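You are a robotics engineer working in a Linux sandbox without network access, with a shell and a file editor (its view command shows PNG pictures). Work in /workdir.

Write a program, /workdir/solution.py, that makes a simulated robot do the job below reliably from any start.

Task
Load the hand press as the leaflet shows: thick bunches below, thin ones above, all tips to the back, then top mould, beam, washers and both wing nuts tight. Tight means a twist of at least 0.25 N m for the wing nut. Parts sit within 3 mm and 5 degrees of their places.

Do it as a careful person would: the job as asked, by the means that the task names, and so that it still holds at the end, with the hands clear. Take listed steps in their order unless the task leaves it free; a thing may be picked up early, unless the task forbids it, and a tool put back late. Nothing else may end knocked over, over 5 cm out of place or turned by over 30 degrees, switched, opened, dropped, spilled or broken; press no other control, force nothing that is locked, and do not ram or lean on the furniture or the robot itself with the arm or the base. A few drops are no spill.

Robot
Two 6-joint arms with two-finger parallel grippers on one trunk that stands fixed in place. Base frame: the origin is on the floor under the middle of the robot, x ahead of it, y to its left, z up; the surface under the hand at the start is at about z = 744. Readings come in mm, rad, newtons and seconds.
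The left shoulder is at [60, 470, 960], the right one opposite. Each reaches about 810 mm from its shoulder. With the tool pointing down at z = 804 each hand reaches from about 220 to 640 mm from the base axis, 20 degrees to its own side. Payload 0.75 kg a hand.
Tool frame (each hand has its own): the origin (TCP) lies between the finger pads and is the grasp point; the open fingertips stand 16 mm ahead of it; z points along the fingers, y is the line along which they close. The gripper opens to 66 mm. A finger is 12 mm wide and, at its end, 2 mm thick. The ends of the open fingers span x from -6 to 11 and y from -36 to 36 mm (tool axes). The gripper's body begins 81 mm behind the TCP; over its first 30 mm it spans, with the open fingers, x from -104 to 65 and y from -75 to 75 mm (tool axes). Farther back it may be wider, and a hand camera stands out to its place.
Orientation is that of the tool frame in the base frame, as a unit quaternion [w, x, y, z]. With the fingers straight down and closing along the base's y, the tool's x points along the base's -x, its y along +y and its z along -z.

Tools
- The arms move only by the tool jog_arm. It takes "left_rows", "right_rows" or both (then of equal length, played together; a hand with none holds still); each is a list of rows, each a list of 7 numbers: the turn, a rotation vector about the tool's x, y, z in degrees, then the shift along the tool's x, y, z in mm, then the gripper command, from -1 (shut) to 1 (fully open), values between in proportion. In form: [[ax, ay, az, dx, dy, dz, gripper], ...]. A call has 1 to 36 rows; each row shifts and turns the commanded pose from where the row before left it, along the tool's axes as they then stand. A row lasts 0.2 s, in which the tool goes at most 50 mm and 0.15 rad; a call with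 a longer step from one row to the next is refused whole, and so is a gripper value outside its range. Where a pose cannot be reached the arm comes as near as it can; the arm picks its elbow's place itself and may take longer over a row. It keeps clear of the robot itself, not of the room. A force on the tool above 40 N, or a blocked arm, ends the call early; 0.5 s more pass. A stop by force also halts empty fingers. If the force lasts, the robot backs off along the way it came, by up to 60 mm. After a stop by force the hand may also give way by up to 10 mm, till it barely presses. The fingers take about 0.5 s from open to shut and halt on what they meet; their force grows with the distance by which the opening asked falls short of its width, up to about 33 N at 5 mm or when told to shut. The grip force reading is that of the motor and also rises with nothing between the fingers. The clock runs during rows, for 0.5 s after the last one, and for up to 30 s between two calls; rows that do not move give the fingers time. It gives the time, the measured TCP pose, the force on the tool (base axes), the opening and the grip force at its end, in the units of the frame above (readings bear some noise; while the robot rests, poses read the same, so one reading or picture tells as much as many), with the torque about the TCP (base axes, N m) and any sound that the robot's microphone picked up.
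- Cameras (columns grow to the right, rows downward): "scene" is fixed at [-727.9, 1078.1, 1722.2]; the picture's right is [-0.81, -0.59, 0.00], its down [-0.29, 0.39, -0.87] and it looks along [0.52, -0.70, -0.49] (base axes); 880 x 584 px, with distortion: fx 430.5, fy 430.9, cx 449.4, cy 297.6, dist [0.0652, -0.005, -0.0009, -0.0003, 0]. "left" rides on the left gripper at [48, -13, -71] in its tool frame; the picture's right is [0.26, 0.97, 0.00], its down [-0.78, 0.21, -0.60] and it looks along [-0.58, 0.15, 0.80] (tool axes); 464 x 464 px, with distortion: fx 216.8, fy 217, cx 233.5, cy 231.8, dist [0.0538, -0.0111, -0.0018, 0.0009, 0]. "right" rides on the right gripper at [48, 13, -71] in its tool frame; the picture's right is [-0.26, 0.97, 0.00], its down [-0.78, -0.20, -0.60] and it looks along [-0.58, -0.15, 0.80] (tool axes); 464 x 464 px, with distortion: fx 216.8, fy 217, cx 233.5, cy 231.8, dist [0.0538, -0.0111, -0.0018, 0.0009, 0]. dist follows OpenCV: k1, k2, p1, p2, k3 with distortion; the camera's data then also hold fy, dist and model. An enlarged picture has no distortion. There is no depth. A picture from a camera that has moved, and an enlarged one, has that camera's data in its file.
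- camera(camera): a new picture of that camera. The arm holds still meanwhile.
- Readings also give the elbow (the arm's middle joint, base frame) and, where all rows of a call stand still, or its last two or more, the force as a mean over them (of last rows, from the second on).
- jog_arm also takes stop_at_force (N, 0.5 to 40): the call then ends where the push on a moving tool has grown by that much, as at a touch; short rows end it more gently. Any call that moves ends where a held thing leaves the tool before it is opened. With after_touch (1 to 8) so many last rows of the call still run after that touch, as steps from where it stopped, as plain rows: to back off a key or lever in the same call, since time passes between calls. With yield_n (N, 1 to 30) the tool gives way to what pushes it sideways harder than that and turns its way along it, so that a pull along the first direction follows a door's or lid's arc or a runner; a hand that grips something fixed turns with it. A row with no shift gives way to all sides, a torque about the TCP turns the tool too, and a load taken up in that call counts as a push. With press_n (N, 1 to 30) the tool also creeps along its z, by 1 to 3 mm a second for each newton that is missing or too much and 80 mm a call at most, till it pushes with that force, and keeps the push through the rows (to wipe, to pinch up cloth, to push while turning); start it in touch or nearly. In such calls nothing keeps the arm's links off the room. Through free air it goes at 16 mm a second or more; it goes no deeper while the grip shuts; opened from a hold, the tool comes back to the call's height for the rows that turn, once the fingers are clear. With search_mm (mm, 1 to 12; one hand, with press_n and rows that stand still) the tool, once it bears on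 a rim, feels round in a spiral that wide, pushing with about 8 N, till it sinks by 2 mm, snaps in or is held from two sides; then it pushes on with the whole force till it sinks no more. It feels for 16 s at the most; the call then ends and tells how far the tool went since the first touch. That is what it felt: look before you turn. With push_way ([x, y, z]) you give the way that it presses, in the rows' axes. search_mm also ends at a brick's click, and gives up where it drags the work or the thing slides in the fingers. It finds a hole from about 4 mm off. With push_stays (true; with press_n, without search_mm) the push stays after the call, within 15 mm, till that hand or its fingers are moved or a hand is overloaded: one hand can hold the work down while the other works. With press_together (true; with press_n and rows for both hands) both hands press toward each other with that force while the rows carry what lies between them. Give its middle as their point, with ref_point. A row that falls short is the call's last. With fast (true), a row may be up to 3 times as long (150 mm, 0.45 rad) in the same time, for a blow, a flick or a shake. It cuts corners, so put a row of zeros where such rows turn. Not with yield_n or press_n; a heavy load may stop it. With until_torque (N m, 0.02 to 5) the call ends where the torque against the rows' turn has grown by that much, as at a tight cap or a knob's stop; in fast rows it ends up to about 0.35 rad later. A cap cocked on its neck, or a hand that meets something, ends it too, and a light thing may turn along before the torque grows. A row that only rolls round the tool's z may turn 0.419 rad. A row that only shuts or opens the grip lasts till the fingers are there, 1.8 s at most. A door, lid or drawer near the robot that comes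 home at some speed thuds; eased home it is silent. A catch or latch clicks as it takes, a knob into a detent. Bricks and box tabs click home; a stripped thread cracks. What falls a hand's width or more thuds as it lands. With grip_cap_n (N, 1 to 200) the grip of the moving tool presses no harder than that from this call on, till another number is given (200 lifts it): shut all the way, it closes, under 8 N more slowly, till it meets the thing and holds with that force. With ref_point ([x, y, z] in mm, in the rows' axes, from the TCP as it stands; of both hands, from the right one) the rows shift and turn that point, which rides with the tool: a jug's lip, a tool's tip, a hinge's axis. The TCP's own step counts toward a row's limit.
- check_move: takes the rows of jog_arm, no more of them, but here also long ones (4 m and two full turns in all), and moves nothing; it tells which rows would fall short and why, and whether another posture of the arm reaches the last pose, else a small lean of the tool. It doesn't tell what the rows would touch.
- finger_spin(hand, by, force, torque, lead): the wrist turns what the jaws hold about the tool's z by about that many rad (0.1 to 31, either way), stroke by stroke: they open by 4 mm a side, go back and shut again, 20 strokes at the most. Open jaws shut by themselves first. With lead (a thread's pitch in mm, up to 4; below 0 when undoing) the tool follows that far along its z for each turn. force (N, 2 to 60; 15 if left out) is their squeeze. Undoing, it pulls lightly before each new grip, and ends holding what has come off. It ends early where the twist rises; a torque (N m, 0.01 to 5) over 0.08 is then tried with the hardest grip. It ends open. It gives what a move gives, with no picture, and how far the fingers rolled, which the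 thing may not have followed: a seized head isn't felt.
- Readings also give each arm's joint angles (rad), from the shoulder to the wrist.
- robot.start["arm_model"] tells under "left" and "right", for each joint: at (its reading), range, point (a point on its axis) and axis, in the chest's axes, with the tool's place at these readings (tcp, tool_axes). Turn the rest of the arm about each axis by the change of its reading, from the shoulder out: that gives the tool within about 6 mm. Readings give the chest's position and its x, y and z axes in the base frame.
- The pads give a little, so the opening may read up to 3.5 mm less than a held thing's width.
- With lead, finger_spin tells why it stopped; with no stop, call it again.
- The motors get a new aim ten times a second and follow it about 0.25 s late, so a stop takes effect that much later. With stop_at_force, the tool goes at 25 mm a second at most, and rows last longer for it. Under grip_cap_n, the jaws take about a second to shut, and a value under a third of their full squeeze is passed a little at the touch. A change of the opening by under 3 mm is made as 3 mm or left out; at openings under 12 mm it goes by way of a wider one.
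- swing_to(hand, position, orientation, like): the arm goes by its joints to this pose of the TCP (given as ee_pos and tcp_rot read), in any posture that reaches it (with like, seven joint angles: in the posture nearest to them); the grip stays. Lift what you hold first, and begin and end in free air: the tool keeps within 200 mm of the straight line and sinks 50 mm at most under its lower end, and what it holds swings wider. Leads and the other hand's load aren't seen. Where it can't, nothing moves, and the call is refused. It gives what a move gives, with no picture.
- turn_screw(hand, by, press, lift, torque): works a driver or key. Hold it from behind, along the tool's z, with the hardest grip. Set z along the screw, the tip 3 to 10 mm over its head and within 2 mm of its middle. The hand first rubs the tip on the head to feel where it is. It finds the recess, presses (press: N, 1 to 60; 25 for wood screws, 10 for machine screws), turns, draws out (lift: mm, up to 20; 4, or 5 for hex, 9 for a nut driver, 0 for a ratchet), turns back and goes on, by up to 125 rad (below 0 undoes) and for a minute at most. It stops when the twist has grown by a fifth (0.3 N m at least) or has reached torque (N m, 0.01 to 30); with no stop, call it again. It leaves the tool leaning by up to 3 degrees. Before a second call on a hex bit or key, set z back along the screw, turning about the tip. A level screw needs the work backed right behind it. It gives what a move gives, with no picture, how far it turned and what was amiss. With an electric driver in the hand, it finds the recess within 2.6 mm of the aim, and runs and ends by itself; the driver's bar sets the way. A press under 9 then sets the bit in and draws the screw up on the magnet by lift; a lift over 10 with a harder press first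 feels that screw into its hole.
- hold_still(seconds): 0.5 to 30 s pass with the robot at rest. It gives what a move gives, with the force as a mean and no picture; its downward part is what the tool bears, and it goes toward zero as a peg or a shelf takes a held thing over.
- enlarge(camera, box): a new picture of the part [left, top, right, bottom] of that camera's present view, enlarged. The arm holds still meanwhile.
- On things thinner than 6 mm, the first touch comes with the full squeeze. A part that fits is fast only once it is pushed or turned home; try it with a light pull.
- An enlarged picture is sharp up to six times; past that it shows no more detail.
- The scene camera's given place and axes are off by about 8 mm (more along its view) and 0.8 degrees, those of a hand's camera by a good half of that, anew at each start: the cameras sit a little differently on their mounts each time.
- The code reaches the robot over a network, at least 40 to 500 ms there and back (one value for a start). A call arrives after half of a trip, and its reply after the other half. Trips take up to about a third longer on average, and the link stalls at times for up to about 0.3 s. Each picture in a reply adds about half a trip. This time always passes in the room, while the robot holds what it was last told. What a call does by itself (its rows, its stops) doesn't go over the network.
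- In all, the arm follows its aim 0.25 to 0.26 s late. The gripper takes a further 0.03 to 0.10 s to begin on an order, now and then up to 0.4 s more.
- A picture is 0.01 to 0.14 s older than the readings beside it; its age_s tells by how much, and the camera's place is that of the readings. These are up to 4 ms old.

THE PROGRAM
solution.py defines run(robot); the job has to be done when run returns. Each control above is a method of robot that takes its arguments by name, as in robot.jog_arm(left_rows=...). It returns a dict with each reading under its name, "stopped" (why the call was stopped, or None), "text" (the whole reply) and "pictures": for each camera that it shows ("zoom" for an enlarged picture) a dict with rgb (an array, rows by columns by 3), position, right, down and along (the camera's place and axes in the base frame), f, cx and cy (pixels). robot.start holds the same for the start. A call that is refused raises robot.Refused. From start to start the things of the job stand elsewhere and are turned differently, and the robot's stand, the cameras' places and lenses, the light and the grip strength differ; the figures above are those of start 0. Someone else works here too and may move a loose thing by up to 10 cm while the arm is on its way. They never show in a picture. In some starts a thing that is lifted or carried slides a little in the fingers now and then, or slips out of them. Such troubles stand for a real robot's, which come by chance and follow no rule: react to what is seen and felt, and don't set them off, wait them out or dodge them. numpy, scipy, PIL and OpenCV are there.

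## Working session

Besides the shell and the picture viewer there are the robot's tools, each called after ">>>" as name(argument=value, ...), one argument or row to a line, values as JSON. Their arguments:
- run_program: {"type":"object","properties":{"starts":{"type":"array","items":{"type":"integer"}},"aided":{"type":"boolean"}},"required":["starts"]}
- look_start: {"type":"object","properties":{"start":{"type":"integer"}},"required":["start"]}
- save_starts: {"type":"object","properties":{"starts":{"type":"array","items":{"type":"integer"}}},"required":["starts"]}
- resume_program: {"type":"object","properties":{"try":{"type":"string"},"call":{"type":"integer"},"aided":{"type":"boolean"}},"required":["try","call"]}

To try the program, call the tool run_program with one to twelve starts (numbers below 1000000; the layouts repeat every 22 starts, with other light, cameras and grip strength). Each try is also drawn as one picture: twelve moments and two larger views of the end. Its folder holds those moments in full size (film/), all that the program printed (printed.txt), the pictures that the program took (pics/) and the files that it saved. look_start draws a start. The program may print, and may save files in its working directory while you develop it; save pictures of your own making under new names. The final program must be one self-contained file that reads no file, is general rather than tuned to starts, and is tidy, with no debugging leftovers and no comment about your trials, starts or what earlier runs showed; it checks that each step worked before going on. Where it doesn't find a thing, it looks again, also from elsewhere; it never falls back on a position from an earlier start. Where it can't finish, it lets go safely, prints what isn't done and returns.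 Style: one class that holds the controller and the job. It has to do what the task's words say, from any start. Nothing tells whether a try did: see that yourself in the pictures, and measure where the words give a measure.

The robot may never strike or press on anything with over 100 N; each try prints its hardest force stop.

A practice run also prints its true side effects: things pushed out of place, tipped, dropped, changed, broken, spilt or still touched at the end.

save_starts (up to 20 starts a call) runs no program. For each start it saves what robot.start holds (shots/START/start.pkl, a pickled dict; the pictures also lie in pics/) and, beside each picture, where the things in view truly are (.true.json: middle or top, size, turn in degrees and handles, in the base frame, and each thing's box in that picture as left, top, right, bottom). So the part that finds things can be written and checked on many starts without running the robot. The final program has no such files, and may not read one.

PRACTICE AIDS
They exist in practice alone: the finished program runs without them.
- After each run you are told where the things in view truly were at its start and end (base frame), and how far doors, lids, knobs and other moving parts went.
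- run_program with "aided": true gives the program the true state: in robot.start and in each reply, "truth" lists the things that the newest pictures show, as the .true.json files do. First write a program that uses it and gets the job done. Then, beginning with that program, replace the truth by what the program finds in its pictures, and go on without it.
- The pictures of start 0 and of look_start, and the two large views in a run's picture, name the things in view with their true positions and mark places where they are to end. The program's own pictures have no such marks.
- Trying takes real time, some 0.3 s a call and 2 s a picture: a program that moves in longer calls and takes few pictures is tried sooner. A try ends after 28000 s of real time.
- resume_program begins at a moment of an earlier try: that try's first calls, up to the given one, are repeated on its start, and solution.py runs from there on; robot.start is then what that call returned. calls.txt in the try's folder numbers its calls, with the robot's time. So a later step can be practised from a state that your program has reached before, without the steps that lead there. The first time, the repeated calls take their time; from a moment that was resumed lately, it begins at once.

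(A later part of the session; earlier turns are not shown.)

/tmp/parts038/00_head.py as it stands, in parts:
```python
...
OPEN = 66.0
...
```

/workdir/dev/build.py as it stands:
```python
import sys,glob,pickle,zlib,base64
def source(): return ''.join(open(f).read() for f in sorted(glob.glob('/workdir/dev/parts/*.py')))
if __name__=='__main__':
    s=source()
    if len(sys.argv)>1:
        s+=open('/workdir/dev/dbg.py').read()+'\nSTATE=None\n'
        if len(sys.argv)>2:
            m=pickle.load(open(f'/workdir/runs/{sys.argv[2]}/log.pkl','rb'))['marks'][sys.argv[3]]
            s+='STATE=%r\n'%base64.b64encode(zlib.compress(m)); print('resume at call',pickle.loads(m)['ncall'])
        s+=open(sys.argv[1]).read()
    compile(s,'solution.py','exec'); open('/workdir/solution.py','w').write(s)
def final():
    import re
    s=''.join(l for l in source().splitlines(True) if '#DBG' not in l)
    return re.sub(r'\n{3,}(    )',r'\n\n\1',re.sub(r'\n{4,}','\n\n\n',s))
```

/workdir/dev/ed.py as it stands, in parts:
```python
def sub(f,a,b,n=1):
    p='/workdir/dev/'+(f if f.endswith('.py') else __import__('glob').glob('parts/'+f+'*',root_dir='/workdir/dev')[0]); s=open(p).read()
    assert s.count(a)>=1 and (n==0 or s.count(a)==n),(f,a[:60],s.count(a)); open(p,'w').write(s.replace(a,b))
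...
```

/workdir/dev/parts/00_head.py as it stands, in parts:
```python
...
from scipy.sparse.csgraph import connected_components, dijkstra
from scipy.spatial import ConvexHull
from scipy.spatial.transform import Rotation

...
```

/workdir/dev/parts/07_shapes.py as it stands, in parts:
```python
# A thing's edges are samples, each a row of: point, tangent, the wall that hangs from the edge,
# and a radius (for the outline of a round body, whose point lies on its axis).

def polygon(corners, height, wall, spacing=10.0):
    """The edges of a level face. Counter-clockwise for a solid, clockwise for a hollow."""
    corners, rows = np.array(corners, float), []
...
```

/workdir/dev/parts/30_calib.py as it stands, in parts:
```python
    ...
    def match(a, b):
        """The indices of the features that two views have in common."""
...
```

```bash
cd /workdir && sed -n 1520,1900p solution.py
```

```text
            self.things.append(thing)
        self.middle.pose = self.right_way_round(self.middle, self.middle.pose, views)
        for kind, count in SMALL.items():
            fits = self.find_small(Thing(kind, None), views, self.bench_grid(2.5), count)
            self.things += [Thing(kind, fit.pose) for fit in fits[:count]]

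    def right_way_round(self, thing, pose, views):
        """A mould's pose, told from its half turn by the grooves' tips or by the word on its front."""
        def lettering(pose):
            shades = tone(self.top_view(views, apply(pose, grid((24, -65), (62, -40), 1, 18))))
            return shades[13:].mean() - shades[:9].mean()

        def tips(pose):
            return self.fit(thing, pose, self.nearest_views(views, pose[:3, 3]), leeway(ROUGH) / 5, (1, 1)).share

        return max(pose @ turns(Z, (0, 180)), key=lettering if thing.kind == "top mould" else tips)

    # ------------------------------------------------------------------ planning grasps

    def strain(self, hand, q):
        """How awkward postures are: near a joint's limit, stretched out, or with a straight wrist."""
        low, high = self.arms[hand].limits.T
        margins = np.c_[q - low, high - q, q[:, 2] - 0.36, np.abs(q[:, 4]) - 0.15] - 0.01
        strain = np.sum(20 * np.exp(-margins / 0.06), 1) + 4 * np.maximum(1.1 - q[:, 2], 0) ** 2
        return np.where(margins.min(1) > 0, strain, np.inf)

    def ill_fated(self, tools):
        """A cost for poses of the tool that are like those at which this step has gone wrong."""
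        return sum(12 * np.exp(-np.sum(((tools - tool) * (2, 2, 2, 1 / 70)) ** 2, (-2, -1))) for tool in self.mishaps)

    def overload(self, hand, tools, weight, place):
        """By how much (N mm) the shoulder falls short of raising a weight at a place, from each pose of the tool."""
        shoulder = self.arms[hand].shoulder[:2]
        return (ARM_WEIGHT * norm((tools @ (0, 0, -150, 1))[..., :2] - shoulder) + weight * norm(place[:2] - shoulder)
                - SHOULDER_TORQUE)

    def on_rods(self, shape, pose, within=5):
        """Whether a thing at this pose has a rod in or under a hole."""
        holes = apply(inverse(self.press.pose) @ pose, shape.holes)
        return np.any(norm(np.abs(holes[:, :2]) - (ROD_X[1], 0)) < within)

    def threaded(self, thing):
        """Whether a thing hangs on the rods by all its holes."""
        holes = apply(inverse(self.press.pose) @ thing.pose, thing.shape.holes)
        return len(holes) and np.all((norm(np.abs(holes[:, :2]) - (ROD_X[1], 0)) < 4) & (holes[:, 2] < ROD_TOP - 0.5))

    def station(self, shape, pose, goal=False, cost=0.0, slant=0.0):
        """A pose of a thing, with the cost of coming down on it by each hand, hold, twin and wrist bend."""
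        rise = max(HOVER, self.on_rods(shape, pose) * (self.table + ROD_TOP + 15 - pose[2, 3]))
        poses = pose @ (turns(Z, range(0, 360, 10)) if goal and len(shape.holes) == 1 else shape.twins)
        tools, drop = poses @ np.array([hold.pose for hold in shape.holds])[:, None], goal * shape.drop
        tools = slanted(tools, slant)
        upright = (tools[..., 2, 2] < -0.3) & (np.abs(tools[..., 2, 1]) < 0.65)
        costs, tools = np.full((2, *upright.shape, 2), np.inf), tools[upright]
        for (h, hand), (f, flex) in product(enumerate(HANDS), enumerate((1, -1))) if len(tools) else ():
            q, over = (self.solve_all(hand, frame(up * Z) @ tools, flex) for up in (min(drop, 6), rise))
            stretch = 30 * (1 + goal) * np.exp((0.5 + 0.04 * shape.weight - np.minimum(q, over)[:, 2]) / 0.11)
            stretch += 0.03 * np.maximum(self.overload(hand, tools, shape.weight, pose[:3, 3]), 0)
            total = (stretch + np.maximum(self.strain(hand, q), self.strain(hand, over))
                     + 20 * tools[:, 2, 1] ** 2 + self.ill_fated(tools))
            costs[h, ..., f][upright] = np.where(np.abs(over - q).max(1) < 1.2, total, np.inf)
        costs += np.array([hold.cost if hold.firm or not goal else np.inf for hold in shape.holds])[:, None, None]
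        return Record(poses=poses, slant=slant, goal=goal, rise=rise, drop=drop, ways={},
                      costs=cost + CRAMP + costs.reshape(2 * len(shape.holds), -1))

    def check_way(self, shape, station, grip, option, obstacles):
        """Adds to the cost of one way down to a station what its lack of room comes to."""
        hand, hold = HANDS[grip // len(shape.holds)], shape.holds[grip % len(shape.holds)]
        pose, flex = station.poses[option // 2], (1, -1)[option % 2]
        tool, wide = slanted(pose @ hold.pose, station.slant), hold.wide + 30 * abs(station.slant)
        over, room = self.solve(hand, moved(tool, station.rise * Z), flex), -np.inf
        for drop in range(0, station.drop + 1, 2):
            q = self.solve(hand, moved(tool, (drop + hold.sink) * Z), flex)
            if q is not None:
                room = self.arm_room(hand, q, wide, obstacles)
                if room > 0.5 or room < drop - station.drop - 2:
                    break
        if room > -BITE and q is not None:
            room = min(room, *(self.arm_room(hand, k, wide, obstacles) for k in ((q + over) / 2, over)))
        station.costs[grip, option] += 6 / (room + BITE) + 0.3 * drop - CRAMP if room > -BITE else np.inf
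        station.ways[grip, option] = Record(hand=hand, hold=hold, pose=pose, over=over, drop=drop, wide=wide,
                                            rise=station.rise, slant=station.slant, goal=station.goal)

    def cheapest(self, thing, stations, limit):
        """The first pick and put of the cheapest chain of moves from the first station to the last."""
        obstacles, last = self.obstacles([thing]), len(stations) - 1
        least = np.array([station.costs.min(1) for station in stations])
        while True:
            spent, legs = np.r_[0, np.full(last, np.inf)], [[] for _ in stations]
            for _ in range(3):
                holding = spent[:, None] + least
                arriving = holding.min(0) + least + REGRASP
                grips, origins = arriving.argmin(1), holding.argmin(0)
                legs = [legs[origins[grip]] + [(origins[grip], grip), (k, grip)]
                        if arriving[k, grip] < spent[k] else legs[k] for k, grip in enumerate(grips)]
                spent = np.minimum(spent, arriving.min(1))
            if spent[last] > limit:
                return None
            steps = [(k, grip, stations[k].costs[grip].argmin()) for k, grip in legs[last]]
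            if all((grip, option) in stations[k].ways for k, grip, option in steps):
                pick, put = (stations[k].ways[grip, option] for k, grip, option in steps[:2])
                return Record(pick=pick, put=put, cost=spent[last])
            for k, grip, option in steps:
                if (grip, option) not in stations[k].ways:
                    self.check_way(thing.shape, stations[k], grip, option, obstacles)
                    least[k, grip] = stations[k].costs[grip].min()

    def resting_places(self, thing):
        """Stations for laying a thing down to take it anew: in free grooves, on the top mould and on the bench."""
        shape, obstacles, stations = thing.shape, self.obstacles([thing]), []
        if thing.kind in BUNCHES and not self.middle.done:
            others = self.obstacles([thing, self.middle])
            poses = [self.middle.pose @ frame((x, 0, 31)) @ turn for x in GROOVE_X for turn in turns(Z, (0, 180))]
            stations = [self.station(shape, pose) for pose in poses
                        if self.clearance(apply(pose, shape.skin), others) > 5]
        if thing.kind == "beam":
            stations = [self.station(shape, self.top.pose @ frame((x, -55, 34))) for x in (-20, 0, 20)]
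        outline, places = shape.skin[::1 + len(shape.skin) // 300], self.bench_grid(20).reshape(-1, 3)[:, :2]
        places = np.vstack([thing.pose[:2, 3], places[self.on_bench(np.c_[places, 0 * places[:, 0]], 40)]])
        yaws = [0] if thing.kind == "washer" else range(0, 360, 30)
        tilts = [tilt for tilt in shape.tilts if np.cos(tilt) > thing.pose[2, 2] - 0.3]
        for hub, tilt, yaw in product((thing.pose[:2, 3], *HUBS), tilts, yaws):
            turn = self.press.pose[:3, :3] @ rot_z(np.radians(yaw)) @ rot_x(tilt)
            height = self.table - (shape.skin @ turn[2]).min()
            poses = (frame((*place, height), turn) for place in places[np.argsort(norm(places - hub))[:80]])
            free = (pose for pose in poses if self.clearance(apply(pose, outline), obstacles, 15) > 14
                    and self.on_bench(apply(pose, outline), 10).all())
            stations += [self.station(shape, pose, cost=2) for pose in islice(free, 1)]
        return stations

    def plan(self, thing, goal):
        """The next pick and put that bring a thing towards a goal, by way of resting places if need be.

        A small thing that cannot well be taken squarely is taken at a slant, and turns as the fingers shut.
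        """
        start, end = self.station(thing.shape, thing.pose), self.station(thing.shape, goal, True)
        if move := self.cheapest(thing, [start, end], 3 * REGRASP):
            return move
        onward = [*self.resting_places(thing), end]
        move = self.cheapest(thing, [start, *onward], 20 * REGRASP)
        if thing.kind in SMALL and not (move and move.cost < 5 * REGRASP):
            for slant in (0.2, -0.2, 0.4, -0.4, 0.6, -0.6):
                start = self.station(thing.shape, thing.pose, cost=15 + 20 * abs(slant), slant=slant)
                move = self.cheapest(thing, [start, *onward], move.cost if move else 20 * REGRASP) or move
        return move

    # ------------------------------------------------------------------ handling things

    def looseness(self, thing):
        """How far a thing may be from the pose that it is taken to have."""
        askew = thing.kind in LAYERS and thing.pose[2, 3] > self.table + 3
        return leeway(ASKEW if askew else thing.shape.loose, thing.pose)

    def refit(self, thing, views, poses=None, spread=None):
        """The fit of a thing at or near the pose that it is taken to have.

        A bunch's outline is faint on the middle mould and like that of an empty groove, so its colour counts too.
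        """
        for view in views:
            self.anchor(view)
        thing.screens = self.obstacles([thing, *self.of_kind("rack", "board")])
        fit = self.best_fit(thing, [thing.pose] if poses is None else poses, views,
                            self.looseness(thing) if spread is None else spread)
        if thing.kind in BUNCHES:
            faint = self.ground(fit.pose[None, :3, 3], [self.middle])[0] > self.table
            fit.share += 0.13 * faint - 0.6 * max(0.5 - self.likeness(thing, fit.pose, views), 0)
        return fit

    def close_up(self, hand, thing, side=Z, near=None):
        """An enlarged picture of a thing from close by."""
        self.face(hand, thing, 120, side, near)
        return self.zoom(hand, apply(thing.pose, thing.shape.skin), 14)

    def close_ups(self, hand, thing, near):
        """Pictures of a thing from close by: from two sides unless it is large and lies flat."""
        if thing.kind in LAYERS and thing.pose[2, 2] > 0.999:
            return [self.close_up(hand, thing, Z, near)]
        across = thing.pose[:3, 1] if thing.kind in BUNCHES else self.arms[hand].shoulder - thing.middle + Y
        across = unit(np.cross(across, Z))
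        across *= np.sign(across @ (self.arms[hand].shoulder - thing.middle))
        first = self.close_up(hand, thing, Z - 0.45 * across, near)
        return [first, self.close_up(hand, thing, unit(first.pose[:3, 3] - thing.middle) + 0.9 * across, near)]

    def measure(self, thing, views):
        """The best fit of a thing in any of the ways in which it may lie or hang near where it is taken to be."""
        flat, others = level(thing.pose, thing.pose[2, 3]), [other for other in self.things if other is not thing]
        if thing.kind in LAYERS and self.on_rods(thing.shape, flat):
            perches = [flat, *(level(flat, self.table + z) for z in range(36, 140, 12))]
            return self.refit(thing, views, perches, leeway(THREADED, flat))
        guesses = [flat]
        if thing.kind in BUNCHES:
            guesses = [flat @ frame(along * Y) @ turn for along in (0, -16, 16) for turn in turns(Z, (0, 180))]
        if thing is self.middle:
            guesses += [self.resting(thing, flat @ frame(along * X), others) for along in (-GROOVE, GROOVE)]
        if thing is self.beam:
            guesses = [self.resting(thing, flat @ frame(across * Y), others) for across in (0, -18, 18)]
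        fits = [self.refit(thing, views, [thing.pose, *guesses])]
        if thing is self.beam and fits[0].share < 0.8:
            fits.append(self.best_fit(Thing("beam on its side", None), guesses, views, leeway(thing.shape.loose)))
            fits[-1].pose = fits[-1].pose @ ON_SIDE
        for rod in (self.press.pose @ frame(x * X) for x in ROD_X if len(thing.shape.holes) == 1):
            if norm((rod - flat)[:2, 3]) < 30:
                perches = [rod @ moved(turn, z * Z) @ frame(rotation=rot_x(tilt))
                           for z, tilt in ((119, 0), (127, 0), (129, 0.5)) for turn in turns(Z, range(0, 360, 30))]
                fits.append(self.best_fit(thing, perches, views, leeway(PERCHED)))
        return max(fits, key=lambda fit: fit.merit)

    def inspect(self, hand, thing, near=None):
        """Measures a thing from close by, after seeking it if it is not where it was. Gives the views."""
        missed, views, mould = [], [], "mould" in thing.kind
        while len(missed) < 4:
            if missed:
                self.seek(hand, thing, missed, views)
            views = self.close_ups(hand, thing, near)
            fit = self.measure(thing, views)
            share = 0.58 - 0.04 * len(missed) if thing.kind in BUNCHES else 0.74 if mould else 0.62
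            if self.convincing(thing, fit, 0.27 * len(views), share):
                thing.pose = (self.right_way_round(thing, fit.pose, views) if mould
                              else self.grounded(thing.shape, fit.pose))
                return views
            missed.append(thing.pose[:3, 3])
        raise Trouble(f"the {thing.kind} is nowhere to be seen")

    @staticmethod
    def convincing(thing, fit, part, share=0.62):
        """Whether a fit meets that part of all a thing's edges, and that share of those in view."""
        return fit.share > share and fit.met > part * len(thing.shape.edges)

    def seek(self, hand, thing, missed, views):
        """Looks for a thing, first round where it was and then all over, but not where it has been missed."""
        if len(missed) == 1:
            self.face(hand, thing, 230)
            views, span = [*views, self.look(hand)], 170 + thing.shape.size
        else:
            views, span = views + self.look_round(), np.inf
        if thing.kind in FLAT:
            thing.pose = self.find_fallen(thing, views, self.bench_grid(5, thing.middle, span))
            return
        fits = [fit for overhang in (-6, 40)
                for fit in self.find_small(thing, views, self.bench_grid(2, thing.middle, span), 1, overhang)
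                if fit.worth > 0.08 and all(norm(fit.pose[:3, 3] - place) > 10 for place in missed[1:])]
        if fits:
            thing.pose = max(fits, key=lambda fit: fit.worth).pose

    def grasp(self, thing, way, views):
        hand, hold, arm = way.hand, way.hold, self.arms[way.hand]
        arm.way, thing.pose = way, way.pose
        self.set_grip(hand, way.wide, 1)
        self.travel(hand, way.over)
        view = self.look(hand)
        spread = self.looseness(thing) / 2
        fit = self.fit(thing, thing.pose, [view], spread)
        if not self.convincing(thing, fit, 0.06, 0.45):
            raise Trouble(f"the {thing.kind} has moved")
        thing.pose = self.fit(thing, fit.pose, [*views, view], spread).pose
        grasp = slanted(thing.pose @ hold.pose, way.slant)
        way.pose = grasp @ inverse(hold.pose)
        self.settle(hand, moved(grasp, (way.rise - 4) * Z), 5, 12, 2)
        self.settle(hand, moved(grasp, 16 * unit(Z - grasp[2, 1] * grasp[:3, 1])), 1.5, 4)
        self.settle(hand, moved(grasp, hold.sink * Z), 1.2, 1, 3)
        if hold.sink:
            self.glide(hand, grasp, 3, free=False)
        self.set_grip(hand, 0, 1, grip_cap_n=thing.shape.squeeze)
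        if abs(self.opening(hand) - hold.width + 1) > 3.5:
            raise Trouble(f"the fingers missed the {thing.kind}")
        arm.held, arm.load, arm.width = thing, thing.shape.weight, self.opening(hand)
        thing.matt = thing.kind in BUNCHES
        arm.hold = moved(inverse(hold.pose), (inverse(self.tool(hand)) @ grasp)[:3, 3] * (1, 0, 1))

    def heave(self, way):
        """Lifts a thing that has just been grasped. What is too heavy at that reach is first drawn nearer."""
        hand, thing, tool = way.hand, self.arms[way.hand].held, self.tool(way.hand)
        excess = self.overload(hand, tool, thing.shape.weight, thing.middle) / (ARM_WEIGHT + thing.shape.weight)
        inward, obstacles = unit((self.arms[hand].shoulder - thing.middle) * (1, 1, 0)), self.obstacles([thing])
        draw = 4 * inward * leading(self.clearance(apply(thing.pose, thing.shape.skin) + length * inward, obstacles) > 5
                                    for length in np.arange(4, excess + 4, 4))
        if draw.any():
            self.glide(hand, moved(tool, draw + 3 * Z), 4, free=False)
        self.glide(hand, moved(tool, draw + way.rise * Z), 8)
        self.check_hold(hand)

    def check_hold(self, hand):
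        if abs(self.opening(hand) - self.arms[hand].width) > 2.7:
            raise Trouble(f"the {self.arms[hand].held.kind} has slipped")

    def feel_hold(self, hand):
        """Measures where a hand holds its thing, which may have slid in the fingers."""
        arm, thing = self.arms[hand], self.arms[hand].held
        views = [self.zoom(eye, apply(thing.pose, thing.shape.skin), 18) for eye in HANDS]
        self.check_hold(hand)
        tool = self.tool(hand)
        fit = self.refit(thing, views, spread=lever(thing.pose[:3, 3] - tool[:3, 3]) @ leeway(thing.shape.slide, tool))
        thing.pose, arm.hold = fit.pose, inverse(tool) @ fit.pose
        if thing.kind not in BUNCHES and (fit.share < 0.5 or norm(rotvec(arm.hold @ arm.way.hold.pose)) > 0.4):
            raise Trouble(f"the {thing.kind} has turned in the fingers")

    def lower(self, way, height, step=5.0, forward=0.0):
        """Takes a held thing to a height on its rods, and tells how far it has stayed above that."""
        arm, goal = self.arms[way.hand], level(way.pose, self.table + height)
        goal = moved(goal, -forward * self.press.pose[:3, 1])
        self.glide(way.hand, goal @ inverse(arm.hold), step, free=False, rest=1)
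        return arm.held.pose[2, 3] - goal[2, 3]

    def watch(self, hand):
        """Turns the other hand's camera on a held thing, from the side that the holding hand cannot judge."""
        thing, other, across = self.arms[hand].held, OTHER[hand], self.tool(hand)[:3, 1]
        across = across * np.sign(across @ (self.arms[other].shoulder - thing.middle))
        self.face(other, thing, 170, across + (1 if thing.kind in BUNCHES else 0.6) * Z)

    def sinks_on(self, way):
        """Lowers a held thing onto the rods' tips, and tells whether its holes have gone over them.

        What has missed one of two rods swings round the other.
        """
        thing, short = self.arms[way.hand].held, self.lower(way, ROD_TOP - 4, 2)
        if thing.kind == "wing nut":
            self.feel_hold(way.hand)
            return thing.pose[2, 3] < self.table + ROD_TOP - 1.3
        if short > 2.5 and self.lower(way, ROD_TOP - 7, 2) > 3.5:
            return False
        if thing.kind == "washer":
            return True
        self.lower(way, ROD_STEP + 5, 4)
        return abs(gap(way.pose, thing.pose)[5]) < 0.02

    def find_rods(self, way):
        """Brings the holes of a held thing over the rods and sets them lightly on the tips."""
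        hand, arm, thing = way.hand, self.arms[way.hand], self.arms[way.hand].held
        top = level(way.pose, self.table + ROD_TOP)
        self.watch(hand)
        for attempt in range(10):
            self.feel_hold(hand)
            aside = rot_z(2.4 * attempt) @ X * (attempt > 3)
            self.settle(hand, moved(top, aside + 7 * Z) @ inverse(arm.hold), 3, 10, 1)
            self.settle(hand, moved(top, aside + 3 * Z) @ inverse(arm.hold), 0.6, 1.5, 8)
            if self.sinks_on(way):
                return
            self.settle(hand, moved(top, 8 * Z) @ inverse(arm.hold), 1.5, 3)
        raise Trouble(f"the {thing.kind} does not go onto the rods")

    def slide_down(self, way):
        """Slides a held thing down the rods, and shakes it where it catches.

        A mould is drawn to the front on the way, so that it clears the bunches' blunt ends.
        """
        thing, seat = self.arms[way.hand].held, way.pose[2, 3] - self.table
        stages = [(ROD_STEP + 5, 0), (ROD_STEP - 8.5 + way.drop, 0), (seat + 16, 0),
                  (seat - 2.5 + way.drop, 2.5 * ("mould" in thing.kind))]
        for height, forward in stages if thing.kind in LAYERS else [(seat + 5, 0)]:
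            for attempt in range(5):
                if thing.pose[2, 3] < self.table + height + 1 or self.lower(way, height, 4, forward) < 4.5:
                    break
                self.bear(way.hand, SHAKE * (1 + attempt / 4))

    def lay_in(self, way):
        """Lowers a bunch into its groove, blunt end first, and draws that end up to the groove's."""
        hand, arm = way.hand, self.arms[way.hand]
        self.watch(hand)
        self.feel_hold(hand)
        side, back = self.press.pose[:3, :2].T
        tool = moved(way.pose @ inverse(arm.hold), way.drop * Z, 0.05 * side)
        self.settle(hand, moved(tool, 3 * back + 9 * Z), 1.5, 4)
        self.settle(hand, moved(tool, 3 * back), 1.2, 1, 3)
        self.glide(hand, moved(tool, -2.5 * back), 2, free=False, rest=1)

    def put(self, way):
        hand, arm, thing = way.hand, self.arms[way.hand], self.arms[way.hand].held
        self.travel(hand, way.over)
        if not way.goal:
            self.settle(hand, moved(way.pose @ inverse(arm.hold), 8 * Z), 2, 4)
            self.settle(hand, way.pose @ inverse(arm.hold), 2, 1.2, 2)
        elif thing.kind in BUNCHES:
            self.lay_in(way)
        elif thing.kind == "wing nut":
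            self.start_nut(way)
        else:
            self.find_rods(way)
            self.slide_down(way)
        self.release(way)

    def release(self, way):
```

```bash
cd /workdir && sed -n 1900,2190p solution.py
```

```text
    def release(self, way):
        arm = self.arms[way.hand]
        arm.held.pose, arm.held, arm.load = way.pose, None, 0.0
        self.set_grip(way.hand, way.wide, 1, grip_cap_n=200)
        self.glide(way.hand, moved(self.tool(way.hand), (HOVER - 8 - way.drop) * Z), 12)

    def let_go(self, hand):
        """Lays back whatever a hand still holds, unless it is on the rods, and lifts the hand clear."""
        arm, thing = self.arms[hand], self.arms[hand].held
        if thing:
            near = self.on_rods(thing.shape, thing.pose, 12)
            caught = near and thing.pose[2, 3] < self.table + ROD_TOP - 1.3
            if self.still_holds(hand) and not caught:
                if near:
                    self.lift(hand)
                return self.put(arm.way)
            arm.held, arm.load = None, 0.0
            if not caught:
                below = self.ground(thing.middle[None], [other for other in self.things if other is not thing])
                thing.pose = moved(thing.pose, (below - apply(thing.pose, thing.shape.skin)[:, 2].min()) * Z)
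        if arm.grip < 23:
            self.set_grip(hand, min(self.opening(hand) + 14, OPEN), 1, grip_cap_n=200)
            self.lift(hand)

    # ------------------------------------------------------------------ screwing

    def easy_steps(self, hand, q, obstacles, opening):
        """Which steps of a joint path are smooth, well within reach and clear of everything."""
        easy = (self.strain(hand, q) < 7) & (q[:, 2] > 0.68)
        easy[easy] = [self.arm_room(hand, k, opening, obstacles) > 1 for k in q[easy]]
        return easy[1:] & easy[:-1] & smooth(q)

    def swing_nut(self, way, height, angle):
        """Turns a held nut about its rod by an angle, or as far as the arm easily can."""
        hand, arm, angles = way.hand, self.arms[way.hand], np.arange(0, angle, 0.05 * np.sign(angle))
        pose = level(way.pose, self.table + height)
        q = self.solve_all(hand, pose @ turns(Z, np.degrees(angles)) @ inverse(arm.hold), arm.q[4])
        easy = self.easy_steps(hand, q, self.obstacles([arm.held]), way.wide)
        easy[:easy.argmax()] = angle < 0
        if count := leading(easy & smooth(q)):
            self.follow({hand: list(q[:count + 1])}, free=angle > 0)
            way.pose = way.pose @ frame(rotation=rot_z(angles[count]))

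    def start_nut(self, way):
        """Sets a held nut on the tip of its rod and turns it till the thread takes it."""
        self.settle(way.hand, level(way.pose, self.table + ROD_TOP + 11) @ inverse(self.arms[way.hand].hold), 3, 3)
        self.swing_nut(way, ROD_TOP + 11, 1.0)
        self.find_rods(way)
        self.park(OTHER[way.hand])
        self.swing_nut(way, ROD_TOP - 4.5, -2.0)

    def sweeps(self, nut):
        """All clockwise sweeps that a hand can make round a nut, leaning at each step as suits the arm."""
        obstacles, sweeps, ring = self.obstacles([nut]), [], turns(Z, range(360, -1, -4))
        seat = np.r_[nut.pose[:2, 3], self.table + NUT_SEAT]
        for hand, flex, grips in product(HANDS, (1, -1), (NUT_GRIPS, WING_GRIPS)):
            poses = np.array([ring @ hold.pose for hold in grips])
            low, high = ([self.solve_all(hand, frame(seat + up * Z) @ row, flex) for row in poses] for up in (0, HOVER))
            best = (np.argmin([self.strain(hand, a) + self.strain(hand, b) + 3 * hold.cost
                               for a, b, hold in zip(low, high, grips)], 0), np.arange(len(ring)))
            easy = self.easy_steps(hand, np.array(low)[best], obstacles, OPEN) & smooth(np.array(high)[best])
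            runs = np.split(np.arange(2 * len(easy)), np.flatnonzero(~np.tile(easy, 2)) + 1)[1:]
            sweeps += [Record(hand=hand, flex=flex, by_wing=grips is WING_GRIPS, yaws=np.radians(-4 * run),
                              poses=poses[best][run % len(easy)])
                       for run in runs if len(run) > 5 and run[0] < len(ring)]
        if not sweeps:
            raise Trouble("no hand can turn the wing nut")
        return sweeps

    @staticmethod
    def lag(nut, yaw):
        """The angle by which a nut's wings lag behind fingers at this yaw."""
        return wrap(heading(nut.pose[:3, 0]) - yaw - 0.7, np.pi) + 0.7

    def best_stroke(self, nut, most):
        """The sweep, and the step in it, that give the longest turn.

        Fingers on a nut's body have some play before the wings bear on them. Wings that lag by about
        a right angle are caught by their tips, which is the last choice near the seat.
        """
        options, seated = [], self.slack(nut) < 0.3
        for sweep in nut.sweeps:
            lag, left = self.lag(nut, sweep.yaws), sweep.yaws - sweep.yaws[-1]
            if sweep.by_wing:
                worth = 0.4 * (np.minimum(left + lag, min(most, 0.9)) + 0.1 - lag ** 2) * (np.abs(lag) < 0.1)
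            else:
                worth = np.minimum(left - 0.35, most) + np.minimum(lag, 0.6 * seated) - 0.1 * lag ** 2
                trust = np.interp(lag, (1.3, 1.4, 1.68, 1.9), (1, 0.25, 0.25, 0) if seated else (1, 1, 1, 0))
                worth = np.maximum(worth, 0.02) * trust * (lag > -0.3)
            worth /= 1 + 0.6 * self.parked(sweep.hand) + self.ill_fated(frame(nut.pose[:3, 3]) @ sweep.poses) / 6
            for tried, yaw in nut.vain:
                worth[(np.abs(sweep.yaws - yaw) < 0.15) & (tried is sweep)] /= 3
            options.append((worth.max(), sweep, worth.argmax()))
        return max(options, key=lambda option: option[0])[1:]

    @staticmethod
    def wind(nut, angle):
        nut.pose = moved(nut.pose, LEAD * angle * Z, angle * Z)

    def read_nut(self, hand, nut):
        """Measures how far a nut has turned on its rod. Gives the height at which it is seen."""
        view = self.zoom(hand, apply(nut.pose, nut.shape.skin), 14)
        spread = leeway((0.4, 0.4, 2, 0.005, 0.005, 0.15))
        fit = self.refit(nut, [view], spread=spread)
        if fit.share < 0.75:
            fit = self.refit(nut, [view], nut.pose @ turns(Z, range(0, 180, 15)), spread)
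        if not self.convincing(nut, fit, 0.15):
            raise Trouble("the wing nut is not on its rod")
        self.wind(nut, wrap(gap(nut.pose, level(fit.pose, 0))[5], np.pi))
        return fit.pose[2, 3]

    def gauge(self, nut):
        """Measures from the side how high a nut stands."""
        hand = self.nearer_hand(nut.middle)
        self.park(OTHER[hand])
        self.face(hand, nut, 120, unit(self.arms[hand].shoulder - nut.middle) + 0.1 * Z)
        nut.pose[2, 3] = self.read_nut(hand, nut)

    def slack(self, nut):
        """How far a nut stands above its seat."""
        return nut.pose[2, 3] - self.table - NUT_SEAT

    def twist(self, hand, nut, tools):
        """Turns a gripped nut clockwise, in short steps near its seat, and tells whether it has got tight."""
        arm, stops = self.arms[hand], 0
        q = self.solve_all(hand, tools, arm.q[4])
        q = list(q[:leading(smooth([arm.q, *q]))])
        while q and stops < 3:
            count, facing = int(np.clip((self.slack(nut) - 0.4) / LEAD / 0.07, 2, 34)), heading(self.tool(hand)[:3, 1])
            try:
                self.follow({hand: q[:count]}, free=False, rest=1, until_torque=1.5)
            except Trouble:
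                count, stops = 2 + np.argmin(norm(q - arm.q)), stops + 1
            q = q[count:]
            self.wind(nut, wrap(heading(self.tool(hand)[:3, 1]) - facing))
            pried = self.opening(hand) > 28 and self.slack(nut) < 0.3
            if self.reading[hand + "_ft_torque"][2] > TIGHT - 0.08 * min(len(nut.vain) + 4 * pried, 4):
                return True
        return False

    def stroke(self, nut, most):
        """Grips a nut, turns it by at most an angle and lets go. Tells whether it is tight."""
        (sweep, first), before = self.best_stroke(nut, most), self.slack(nut)
        hand, angles = sweep.hand, sweep.yaws[first] - sweep.yaws
        if self.lag(nut, sweep.yaws[first]) > 1.5:
            most = min(most, 0.6)
        tools = np.array([frame(nut.pose[:3, 3] - LEAD * angle * Z) @ pose
                          for angle, pose in zip(angles, sweep.poses) if 0 <= angle <= most])
        self.park(OTHER[hand])
        self.approach(hand, self.solve(hand, moved(tools[0], (HOVER - before) * Z), sweep.flex))
        self.settle(hand, tools[0], 2, 1.5, 4)
        firm = before < 0.7
        self.set_grip(hand, 0 if sweep.by_wing else 13 if firm else 16, 1, grip_cap_n=200 if firm else 14)
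        tight = self.twist(hand, nut, frame(-Z) @ tools)
        self.set_grip(hand, OPEN, 1, grip_cap_n=200)
        self.lift(hand)
        try:
            self.read_nut(hand, nut)
        except Trouble:
            self.face(hand, nut, 120)
            self.read_nut(hand, nut)
        if before - self.slack(nut) < 0.2 * LEAD:
            nut.vain.append((sweep, sweep.yaws[first]))
        elif before - self.slack(nut) > LEAD:
            nut.vain = []
        return tight

    def screw(self, nut, slack=-np.inf):
        """Runs a nut down till it is tight or stands that far above its seat. Tells whether it has got there."""
        nut.sweeps, nut.vain, gauged = self.sweeps(nut), [], ROD_TOP
        for _ in range(120):
            if self.slack(nut) < gauged - max(1, 0.6 * gauged):
                self.gauge(nut)
                gauged = self.slack(nut)
            before = self.slack(nut)
            if before < slack + 0.1 or self.stroke(nut, (before - slack) / LEAD):
                return True
            if len(nut.vain) > 8 and self.slack(nut) < before + 0.02:
                break
        return False

    # ------------------------------------------------------------------ the job

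    def advance(self, thing, goal):
        """Makes one move that brings a thing towards a pose, and tells whether it has got there."""
        move = self.plan(thing, goal)
        hand, near = (move.pick.hand, move.pick.over) if move else (self.nearer_hand(thing.middle), None)
        self.park(OTHER[hand])
        views = self.inspect(hand, thing, near)
        threaded = self.threaded(thing)
        if threaded and (thing.kind == "wing nut" or thing.kind == "washer" and thing.pose[2, 3] < goal[2, 3] + 2):
            return True
        if not (move := self.plan(thing, goal)):
            raise Trouble(f"no hand can bring the {thing.kind} to its place")
        way = move.pick
        self.park(OTHER[way.hand])
        self.grasp(thing, way, views)
        if threaded:
            way.pose = level(thing.pose, goal[2, 3])
            self.watch(way.hand)
            self.slide_down(way)
            self.release(way)
            return True
        self.heave(way)
        self.put(move.put)
        return move.put.goal

    def check_seat(self, thing):
        """Makes sure with both cameras that a thing which has been let go sits where it was meant to."""
        shape, meant = thing.shape, thing.pose
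        views = [self.zoom(hand, apply(meant, shape.skin), 14) for hand in HANDS]
        fit = self.refit(thing, views, spread=leeway(THREADED if thing.kind in LAYERS else shape.loose, meant))
        miss = apply(fit.pose, shape.skin) - apply(meant, shape.skin)
        if not self.convincing(thing, fit, 0.2, 0.5) or max(miss[:, 2].max(), norm(miss.mean(0)[:2])) > TOLERANCE:
            thing.pose = fit.pose
            raise Trouble(f"the {thing.kind} is not in its place")
        if thing.kind not in BUNCHES:
            thing.pose = level(fit.pose, meant[2, 3])

    def next_thing(self, kind):
        """The topmost thing of a kind that is still to be loaded. Looks round if none is known."""
        loose = [thing for thing in self.of_kind(kind) if not thing.done]
        if not loose:
            fits = self.find_small(Thing(kind, None), self.look_round(), self.bench_grid(2), 1)
            if not fits:
                raise Trouble(f"a {kind} is nowhere to be seen")
            loose = [Thing(kind, fits[0].pose)]
            self.things += loose
        return max(loose, key=lambda thing: thing.middle[2])

    def load(self, thing, goal):
        """Brings a thing to its place in the press."""
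        if not any(self.advance(thing, goal) for _ in range(5)):
            raise Trouble(f"the {thing.kind} does not get to its place")
        if thing.kind == "wing nut":
            if not self.screw(thing, 0.6):
                raise Trouble("the wing nut does not go down its rod")
        else:
            self.check_seat(thing)
        thing.done = True

    def tighten(self):
        """Tightens both nuts, and then the first once more, as the second may have drawn the beam down."""
        first, second = self.of_kind("wing nut")
        tight = {nut for nut in (first, second, first) if self.insist(self.screw, nut)}
        if len(tight) < 2:
            raise Trouble("a wing nut cannot be felt to be tight")

    def withdraw(self):
        for hand in HANDS:
            self.park(hand)

    def insist(self, step, *arguments):
        """Does a step with free hands, and does it anew where it goes wrong."""
        self.mishaps = []
        for attempts_left in range(PATIENCE, -1, -1):
            try:
                for hand in HANDS:
                    self.let_go(hand)
                return step(*arguments)
            except Trouble as trouble:
                self.mishaps += [self.tool(hand) for hand in HANDS]
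                if not attempts_left:
                    raise trouble

    def run(self):
        """Does the leaflet's steps in their order, or as many of them as it can."""
        to_do = [(kind, frame((x, 0, height))) for kind, places, height in STEPS for x in places]
        try:
            self.take_stock(self.insist(self.look_round))
            while to_do:
                kind, place = to_do[0]
                self.insist(self.load, self.insist(self.next_thing, kind), self.press.pose @ place)
                to_do.pop(0)
            self.tighten()
            print("The press is loaded and both wing nuts are tight.")
        except Trouble as trouble:
            undone = "".join(f"loading {count} x {kind}, " for kind, count in Counter(k for k, _ in to_do).items())
            print(f"Stopped: {trouble}. Not done: {undone}tightening the wing nuts.")
        try:
            self.insist(self.withdraw)
        except Trouble as trouble:
            print(f"The hands are not clear: {trouble}.")


def run(robot):
    PressLoader(robot).run()
```

```bash
cd /workdir/dev && cat ed.py && cat t16.py && tail -3 parts/00_head.py | cat -A | cut -c1-80 && grep -n "except Trouble" parts/90_job.py && sed -n 1,32p parts/10_arm.py && cat lg tr tw
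```

```text
def sub(f,a,b,n=1):
    p='/workdir/dev/'+(f if f.endswith('.py') else __import__('glob').glob('parts/'+f+'*',root_dir='/workdir/dev')[0]); s=open(p).read()
    assert s.count(a)>=1 and (n==0 or s.count(a)==n),(f,a[:60],s.count(a)); open(p,'w').write(s.replace(a,b))
def method(f,name,new):
    """replace a method (or top-level function) by new text"""
    import re,glob
    p=glob.glob('/workdir/dev/parts/'+f+'*')[0]; s=open(p).read()
    m=re.search(r'^( *)(@\w+\n *)?def %s\(.*?(?=^\n+\1\S|^\n+\S|\Z)'%name,s,re.S|re.M); assert m,name
    open(p,'w').write(s[:m.start()]+(new.strip('\n')+'\n' if new else '')+s[m.end()+(0 if new else 1):])
LAST=99
def run(robot): session(robot,Dbg.run)
         - (0, 0, 3, 0, 0, 0))$
$
PARKED = np.array([-0.1, -0.3, 2.0, 0, 1.3, 0])$
83:            except Trouble as trouble:
104:        except Trouble as trouble:
109:        except Trouble as trouble:

class Trouble(Exception):
    """A step did not work."""


class Thing:
    """Something on the table. `screens` are the solids that may hide it from a camera."""

    def __init__(self, kind, pose):
        self.kind, self.shape, self.pose = kind, SHAPES[kind], pose
        self.screens, self.matt, self.done = [], self.shape.matt, False

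    @property
    def middle(self):
        return apply(self.pose, self.shape.middle)


class PressLoader:
    """The controller for both arms and the job of loading the press."""

    def __init__(self, robot):
        self.robot = robot
        self.reading = dict(robot.start)
        self.arms = {}
        for hand in HANDS:
            model = robot.start["arm_model"][hand]
            shoulder = np.round(np.add(model["point"][1], robot.start["chest position"]))
            arm = Record(shoulder=shoulder, limits=np.array(model["range"])[JOINTS] + np.outer(SPARE, (1, -1)),
                         error=np.zeros(len(ARM_SPREAD)), load=0.0,
                         grip=OPEN, held=None)
            self.arms[hand] = arm
            arm.q = self.read_joints(hand)
#!/bin/bash
# lg run [grep pattern] : compact log
grep -E "${2:-.}" /workdir/runs/$1/log.txt | grep -v "stops so far" | sed -E 's/ +/ /g; s/\[ /[/g; s/ \]/]/g; s/\. / /g; s/\.\]/]/g; s/ [0-9]+s\]/]/; s/-0 /0 /g; s/ \(the readings.*//; s/; the commanded.*//; s/the force on the tool passed its limit//' | cut -c1-${W:-150}
#!/bin/bash
# tr run : troubles in brief (first N)
/workdir/dev/lg $1 "^\[" | awk '/MARK/{m=$3} /inspect/{k=$3 $4} /TROUBLE/{t=$0; sub(/.*TROUBLE /,"",t); sub(/stopped in row /,"r",t); sub(/ \(.*hand\): /," ",t); sub(/the held thing left the tool/,"SLIP",t); printf "%s %s after %s: %s; ", $1, substr(k,1,7), last, t; if(++n>='${N:-8}') exit} !/STOPPED|TROUBLE/{last=$2} END{print ""}'
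#!/bin/bash
/workdir/dev/lg $1 "stroke|  tw|TROUB|crop|MARK 19" | awk '/MARK 19/{n=0} {a[n++]=$0} END{for(i=0;i<n;i++)print a[i]}' | sed -E 's/.*tw (\S+) (\S+) ([0-9]+)\S* .*/\2\/\3/; s/^(-?)0\./\1./; s/\.0 / /g; s/stroke //' | tr '\n' ' ' | sed -E 's/(False|True) /\1\n/g' | sed -E "s/.*(.{${W:-150}})$/\\1/"
```

```bash
cd /workdir/dev && cp -r parts /tmp/parts_051b && cat > /tmp/e.py <<'EOF'
import sys; sys.path.insert(0,'/workdir/dev')
from ed import *
sub('00',"PARKED = np.array([-0.1, -0.3, 2.0, 0, 1.3, 0])\n","PARKED = np.array([-0.1, -0.3, 2.0, 0, 1.3, 0])\n\n")
sub('00',"import ConvexHull\n","import ConvexHull, QhullError\n")
sub('10',"load=0.0,\n                         grip=OPEN","load=0.0, grip=OPEN")
sub('10','''    """A step did not work."""

''','''    """A step did not work."""


# A step also fails where its pictures show too little for a fit to have a solution.
FAILURES = (Trouble, ValueError, QhullError, cv2.error)

''')
sub('90',"except Trouble as trouble","except FAILURES as trouble",3)
EOF
python3 /tmp/e.py && python3 - <<'EOF'
import sys; sys.path.insert(0,'/workdir/dev')
import build, ast, re
s=build.final(); t=ast.parse(s)
names=set()
for n in ast.walk(t):
    if isinstance(n,(ast.FunctionDef,ast.ClassDef)): names.add(n.name)
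for n in t.body:
    if isinstance(n,ast.Assign):
        for x in ast.walk(n.targets[0]):
            if isinstance(x,ast.Name): names.add(x.id)
    if isinstance(n,(ast.Import,ast.ImportFrom)):
        for a in n.names: names.add(a.asname or a.name)
print('unused',[n for n in names if len(re.findall(r'\b'+n+r'\b',s))<2])
# unused locals/args
for f in ast.walk(t):
    if isinstance(f,ast.FunctionDef):
        st={x.id for x in ast.walk(f) if isinstance(x,ast.Name) and isinstance(x.ctx,ast.Store)}|{a.arg for a in f.args.args}
        ld={x.id for x in ast.walk(f) if isinstance(x,ast.Name) and isinstance(x.ctx,ast.Load)}
        if st-ld-{'_'}: print(f.name,st-ld-{'_'})
L=s.splitlines()
for i,l in enumerate(L):
    if re.match(r'(def|class) ',l) and (L[i-1] or L[i-2]): print('blank',i+1,l)
EOF
cat dbg.py | head -70
```

```text
unused []
blank 239 def polygon(corners, height, wall, spacing=10.0):


import pickle, time, traceback, base64, zlib
np.set_printoptions(precision=2, suppress=True, linewidth=200)
class Dbg(PressLoader):
    def __init__(s, robot, state=None):
        s.ncall = 0; s.log = []; s.vlog = []; s.txt = open('log.txt', 'w'); s.marks = {}; s.fits = []
        if state is None: super().__init__(robot)
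        else:
            s.__dict__.update(pickle.loads(zlib.decompress(base64.b64decode(state)))); s.robot = robot; unpack(s)
    def call(s, name, **k):
        if s.ncall > globals().get('CAP', 2200): raise SystemError('cap')
        t = time.time(); r = super().call(name, **k); s.ncall += 1
        s.log.append(dict(n=s.ncall, name=name, k={a: b for a, b in k.items() if 'rows' not in a}, wall=time.time() - t, r={a: b for a, b in r.items() if a not in ('pictures', 'text')}, q={h: s.arms[h].q.copy() for h in HANDS}, cmd={h: s.arms[h].command.copy() for h in HANDS}))
        if r.get('stopped'): s.say('STOPPED', r['stopped'])
        odd = {a: b for a, b in r.items() if not a.startswith(('left_', 'right_', 'chest', 'clock', 'truth', 'text', 'pictures', 'stop', 'taken')) and 'joints allow' not in a}
        if odd and name != 'enlarge': s.say('ODD', odd)
        if 'truth' in r: s.truth = r['truth']
        return r
    def make_view(s, hand, picture):
        v = super().make_view(hand, picture); v.n = s.ncall
        d = {a: b for a, b in v.__dict__.items() if a not in ('light', 'free')}; d['rgb'] = cv2.imencode('.jpg', v.rgb, [cv2.IMWRITE_JPEG_QUALITY, 96, cv2.IMWRITE_JPEG_SAMPLING_FACTOR, cv2.IMWRITE_JPEG_SAMPLING_FACTOR_444])[1]; d['things'] = [(t.kind, t.pose.copy()) for t in s.things]; s.vlog.append(d); return v
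    def refit(s, thing, views, *a, **k):
        f = super().refit(thing, views, *a, **k); s.fits.append(([v.n for v in views], thing.kind, f.pose)); return f
    def say(s, *a): print('[%d %.0fs]' % (s.ncall, s.reading['clock']), *[round(float(x), 2) if isinstance(x, float) else x for x in a], file=s.txt, flush=True)
    def mark(s, name):
        D = {k: v for k, v in s.__dict__.items() if k not in ('robot', 'log', 'vlog', 'txt', 'marks', 'fits')}
        s.marks[name] = pickle.dumps(pack(D)); s.say('MARK', name)
        if name == str(globals().get('LAST')): raise SystemError('last')
    def finish(s, **extra):
        pickle.dump(dict(log=s.log, views=s.vlog, marks=s.marks, fits=s.fits, start=s.robot.start, **extra), open('log.pkl', 'wb'))
def session(robot, body):
    d = Dbg(robot, STATE)
    if STATE is not None:
        d.reading = dict(robot.start)
    try: body(d)
    except Exception: d.say(traceback.format_exc()); print(traceback.format_exc()[-80:])
    d.finish()
def mm(g): return (g * np.repeat([1, 1000], 3)).round(1)
def show(T): return np.r_[T[:3, 3], np.degrees(heading(T[:3, 0])), T[:2, 2] * 1000].round(1)

def pack(D):
    T = D['things']; ix = lambda v: ('#', T.index(v)) if isinstance(v, Thing) else v
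    D = {k: ix(v) for k, v in D.items()}; D['things'] = [{k: ix(v) for k, v in vars(t).items() if k not in ('shape', 'screens')} for t in T]
    D['arms'] = {h: Record(**{k: ix(v) for k, v in vars(a).items()}) for h, a in D['arms'].items()}; return D
def unpack(s):
    s.mishaps=[]
    T = [Thing(t['kind'], t['pose']) for t in s.things]
    for t, u in zip(T, s.things): t.__dict__.update(u)
    s.things = T
    for o in [s, *T, *s.arms.values()]:
        for k, v in list(vars(o).items()):
            if isinstance(v, tuple) and len(v) == 2 and isinstance(v[0], str) and v[0] == '#': setattr(o, k, T[v[1]])
def get(d, kind): return [t for t in d.things if t.kind == kind][0]
def ball(c, r): return np.array(c) + r * np.r_[np.eye(3), -np.eye(3)]
def lag(d, h='left'): a = d.arms[h]; T, p, x = d.chain(h, a.q); return (np.linalg.solve(np.vstack([np.cross(x, T[:3, 3] - p).T, x.T]), gap(T, a.command)) * 1000).round(0)
def tell(d, name): d.say([(t['centre'], t['yaw'], t['tilt']) for t in getattr(d, 'truth', []) if name in t['name']])
def state(d, tag, h='left'): d.say(tag, d.tool(h)[:3, 3] - Z * d.table, 'open', d.opening(h), d.reading[h + '_grasp_force'], 'lag', lag(d, h), 'F', d.reading[h + '_wrist_force'], d.reading[h + '_ft_torque'])
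```

```bash
cd /workdir/dev && python3 - <<'EOF'
import sys; sys.path.insert(0,'/workdir/dev')
from ed import *
sub('07',"whose point lies on its axis).\n\n","whose point lies on its axis).\n\n\n")
EOF
python3 build.py t16.py
```

```text
(no output)
```

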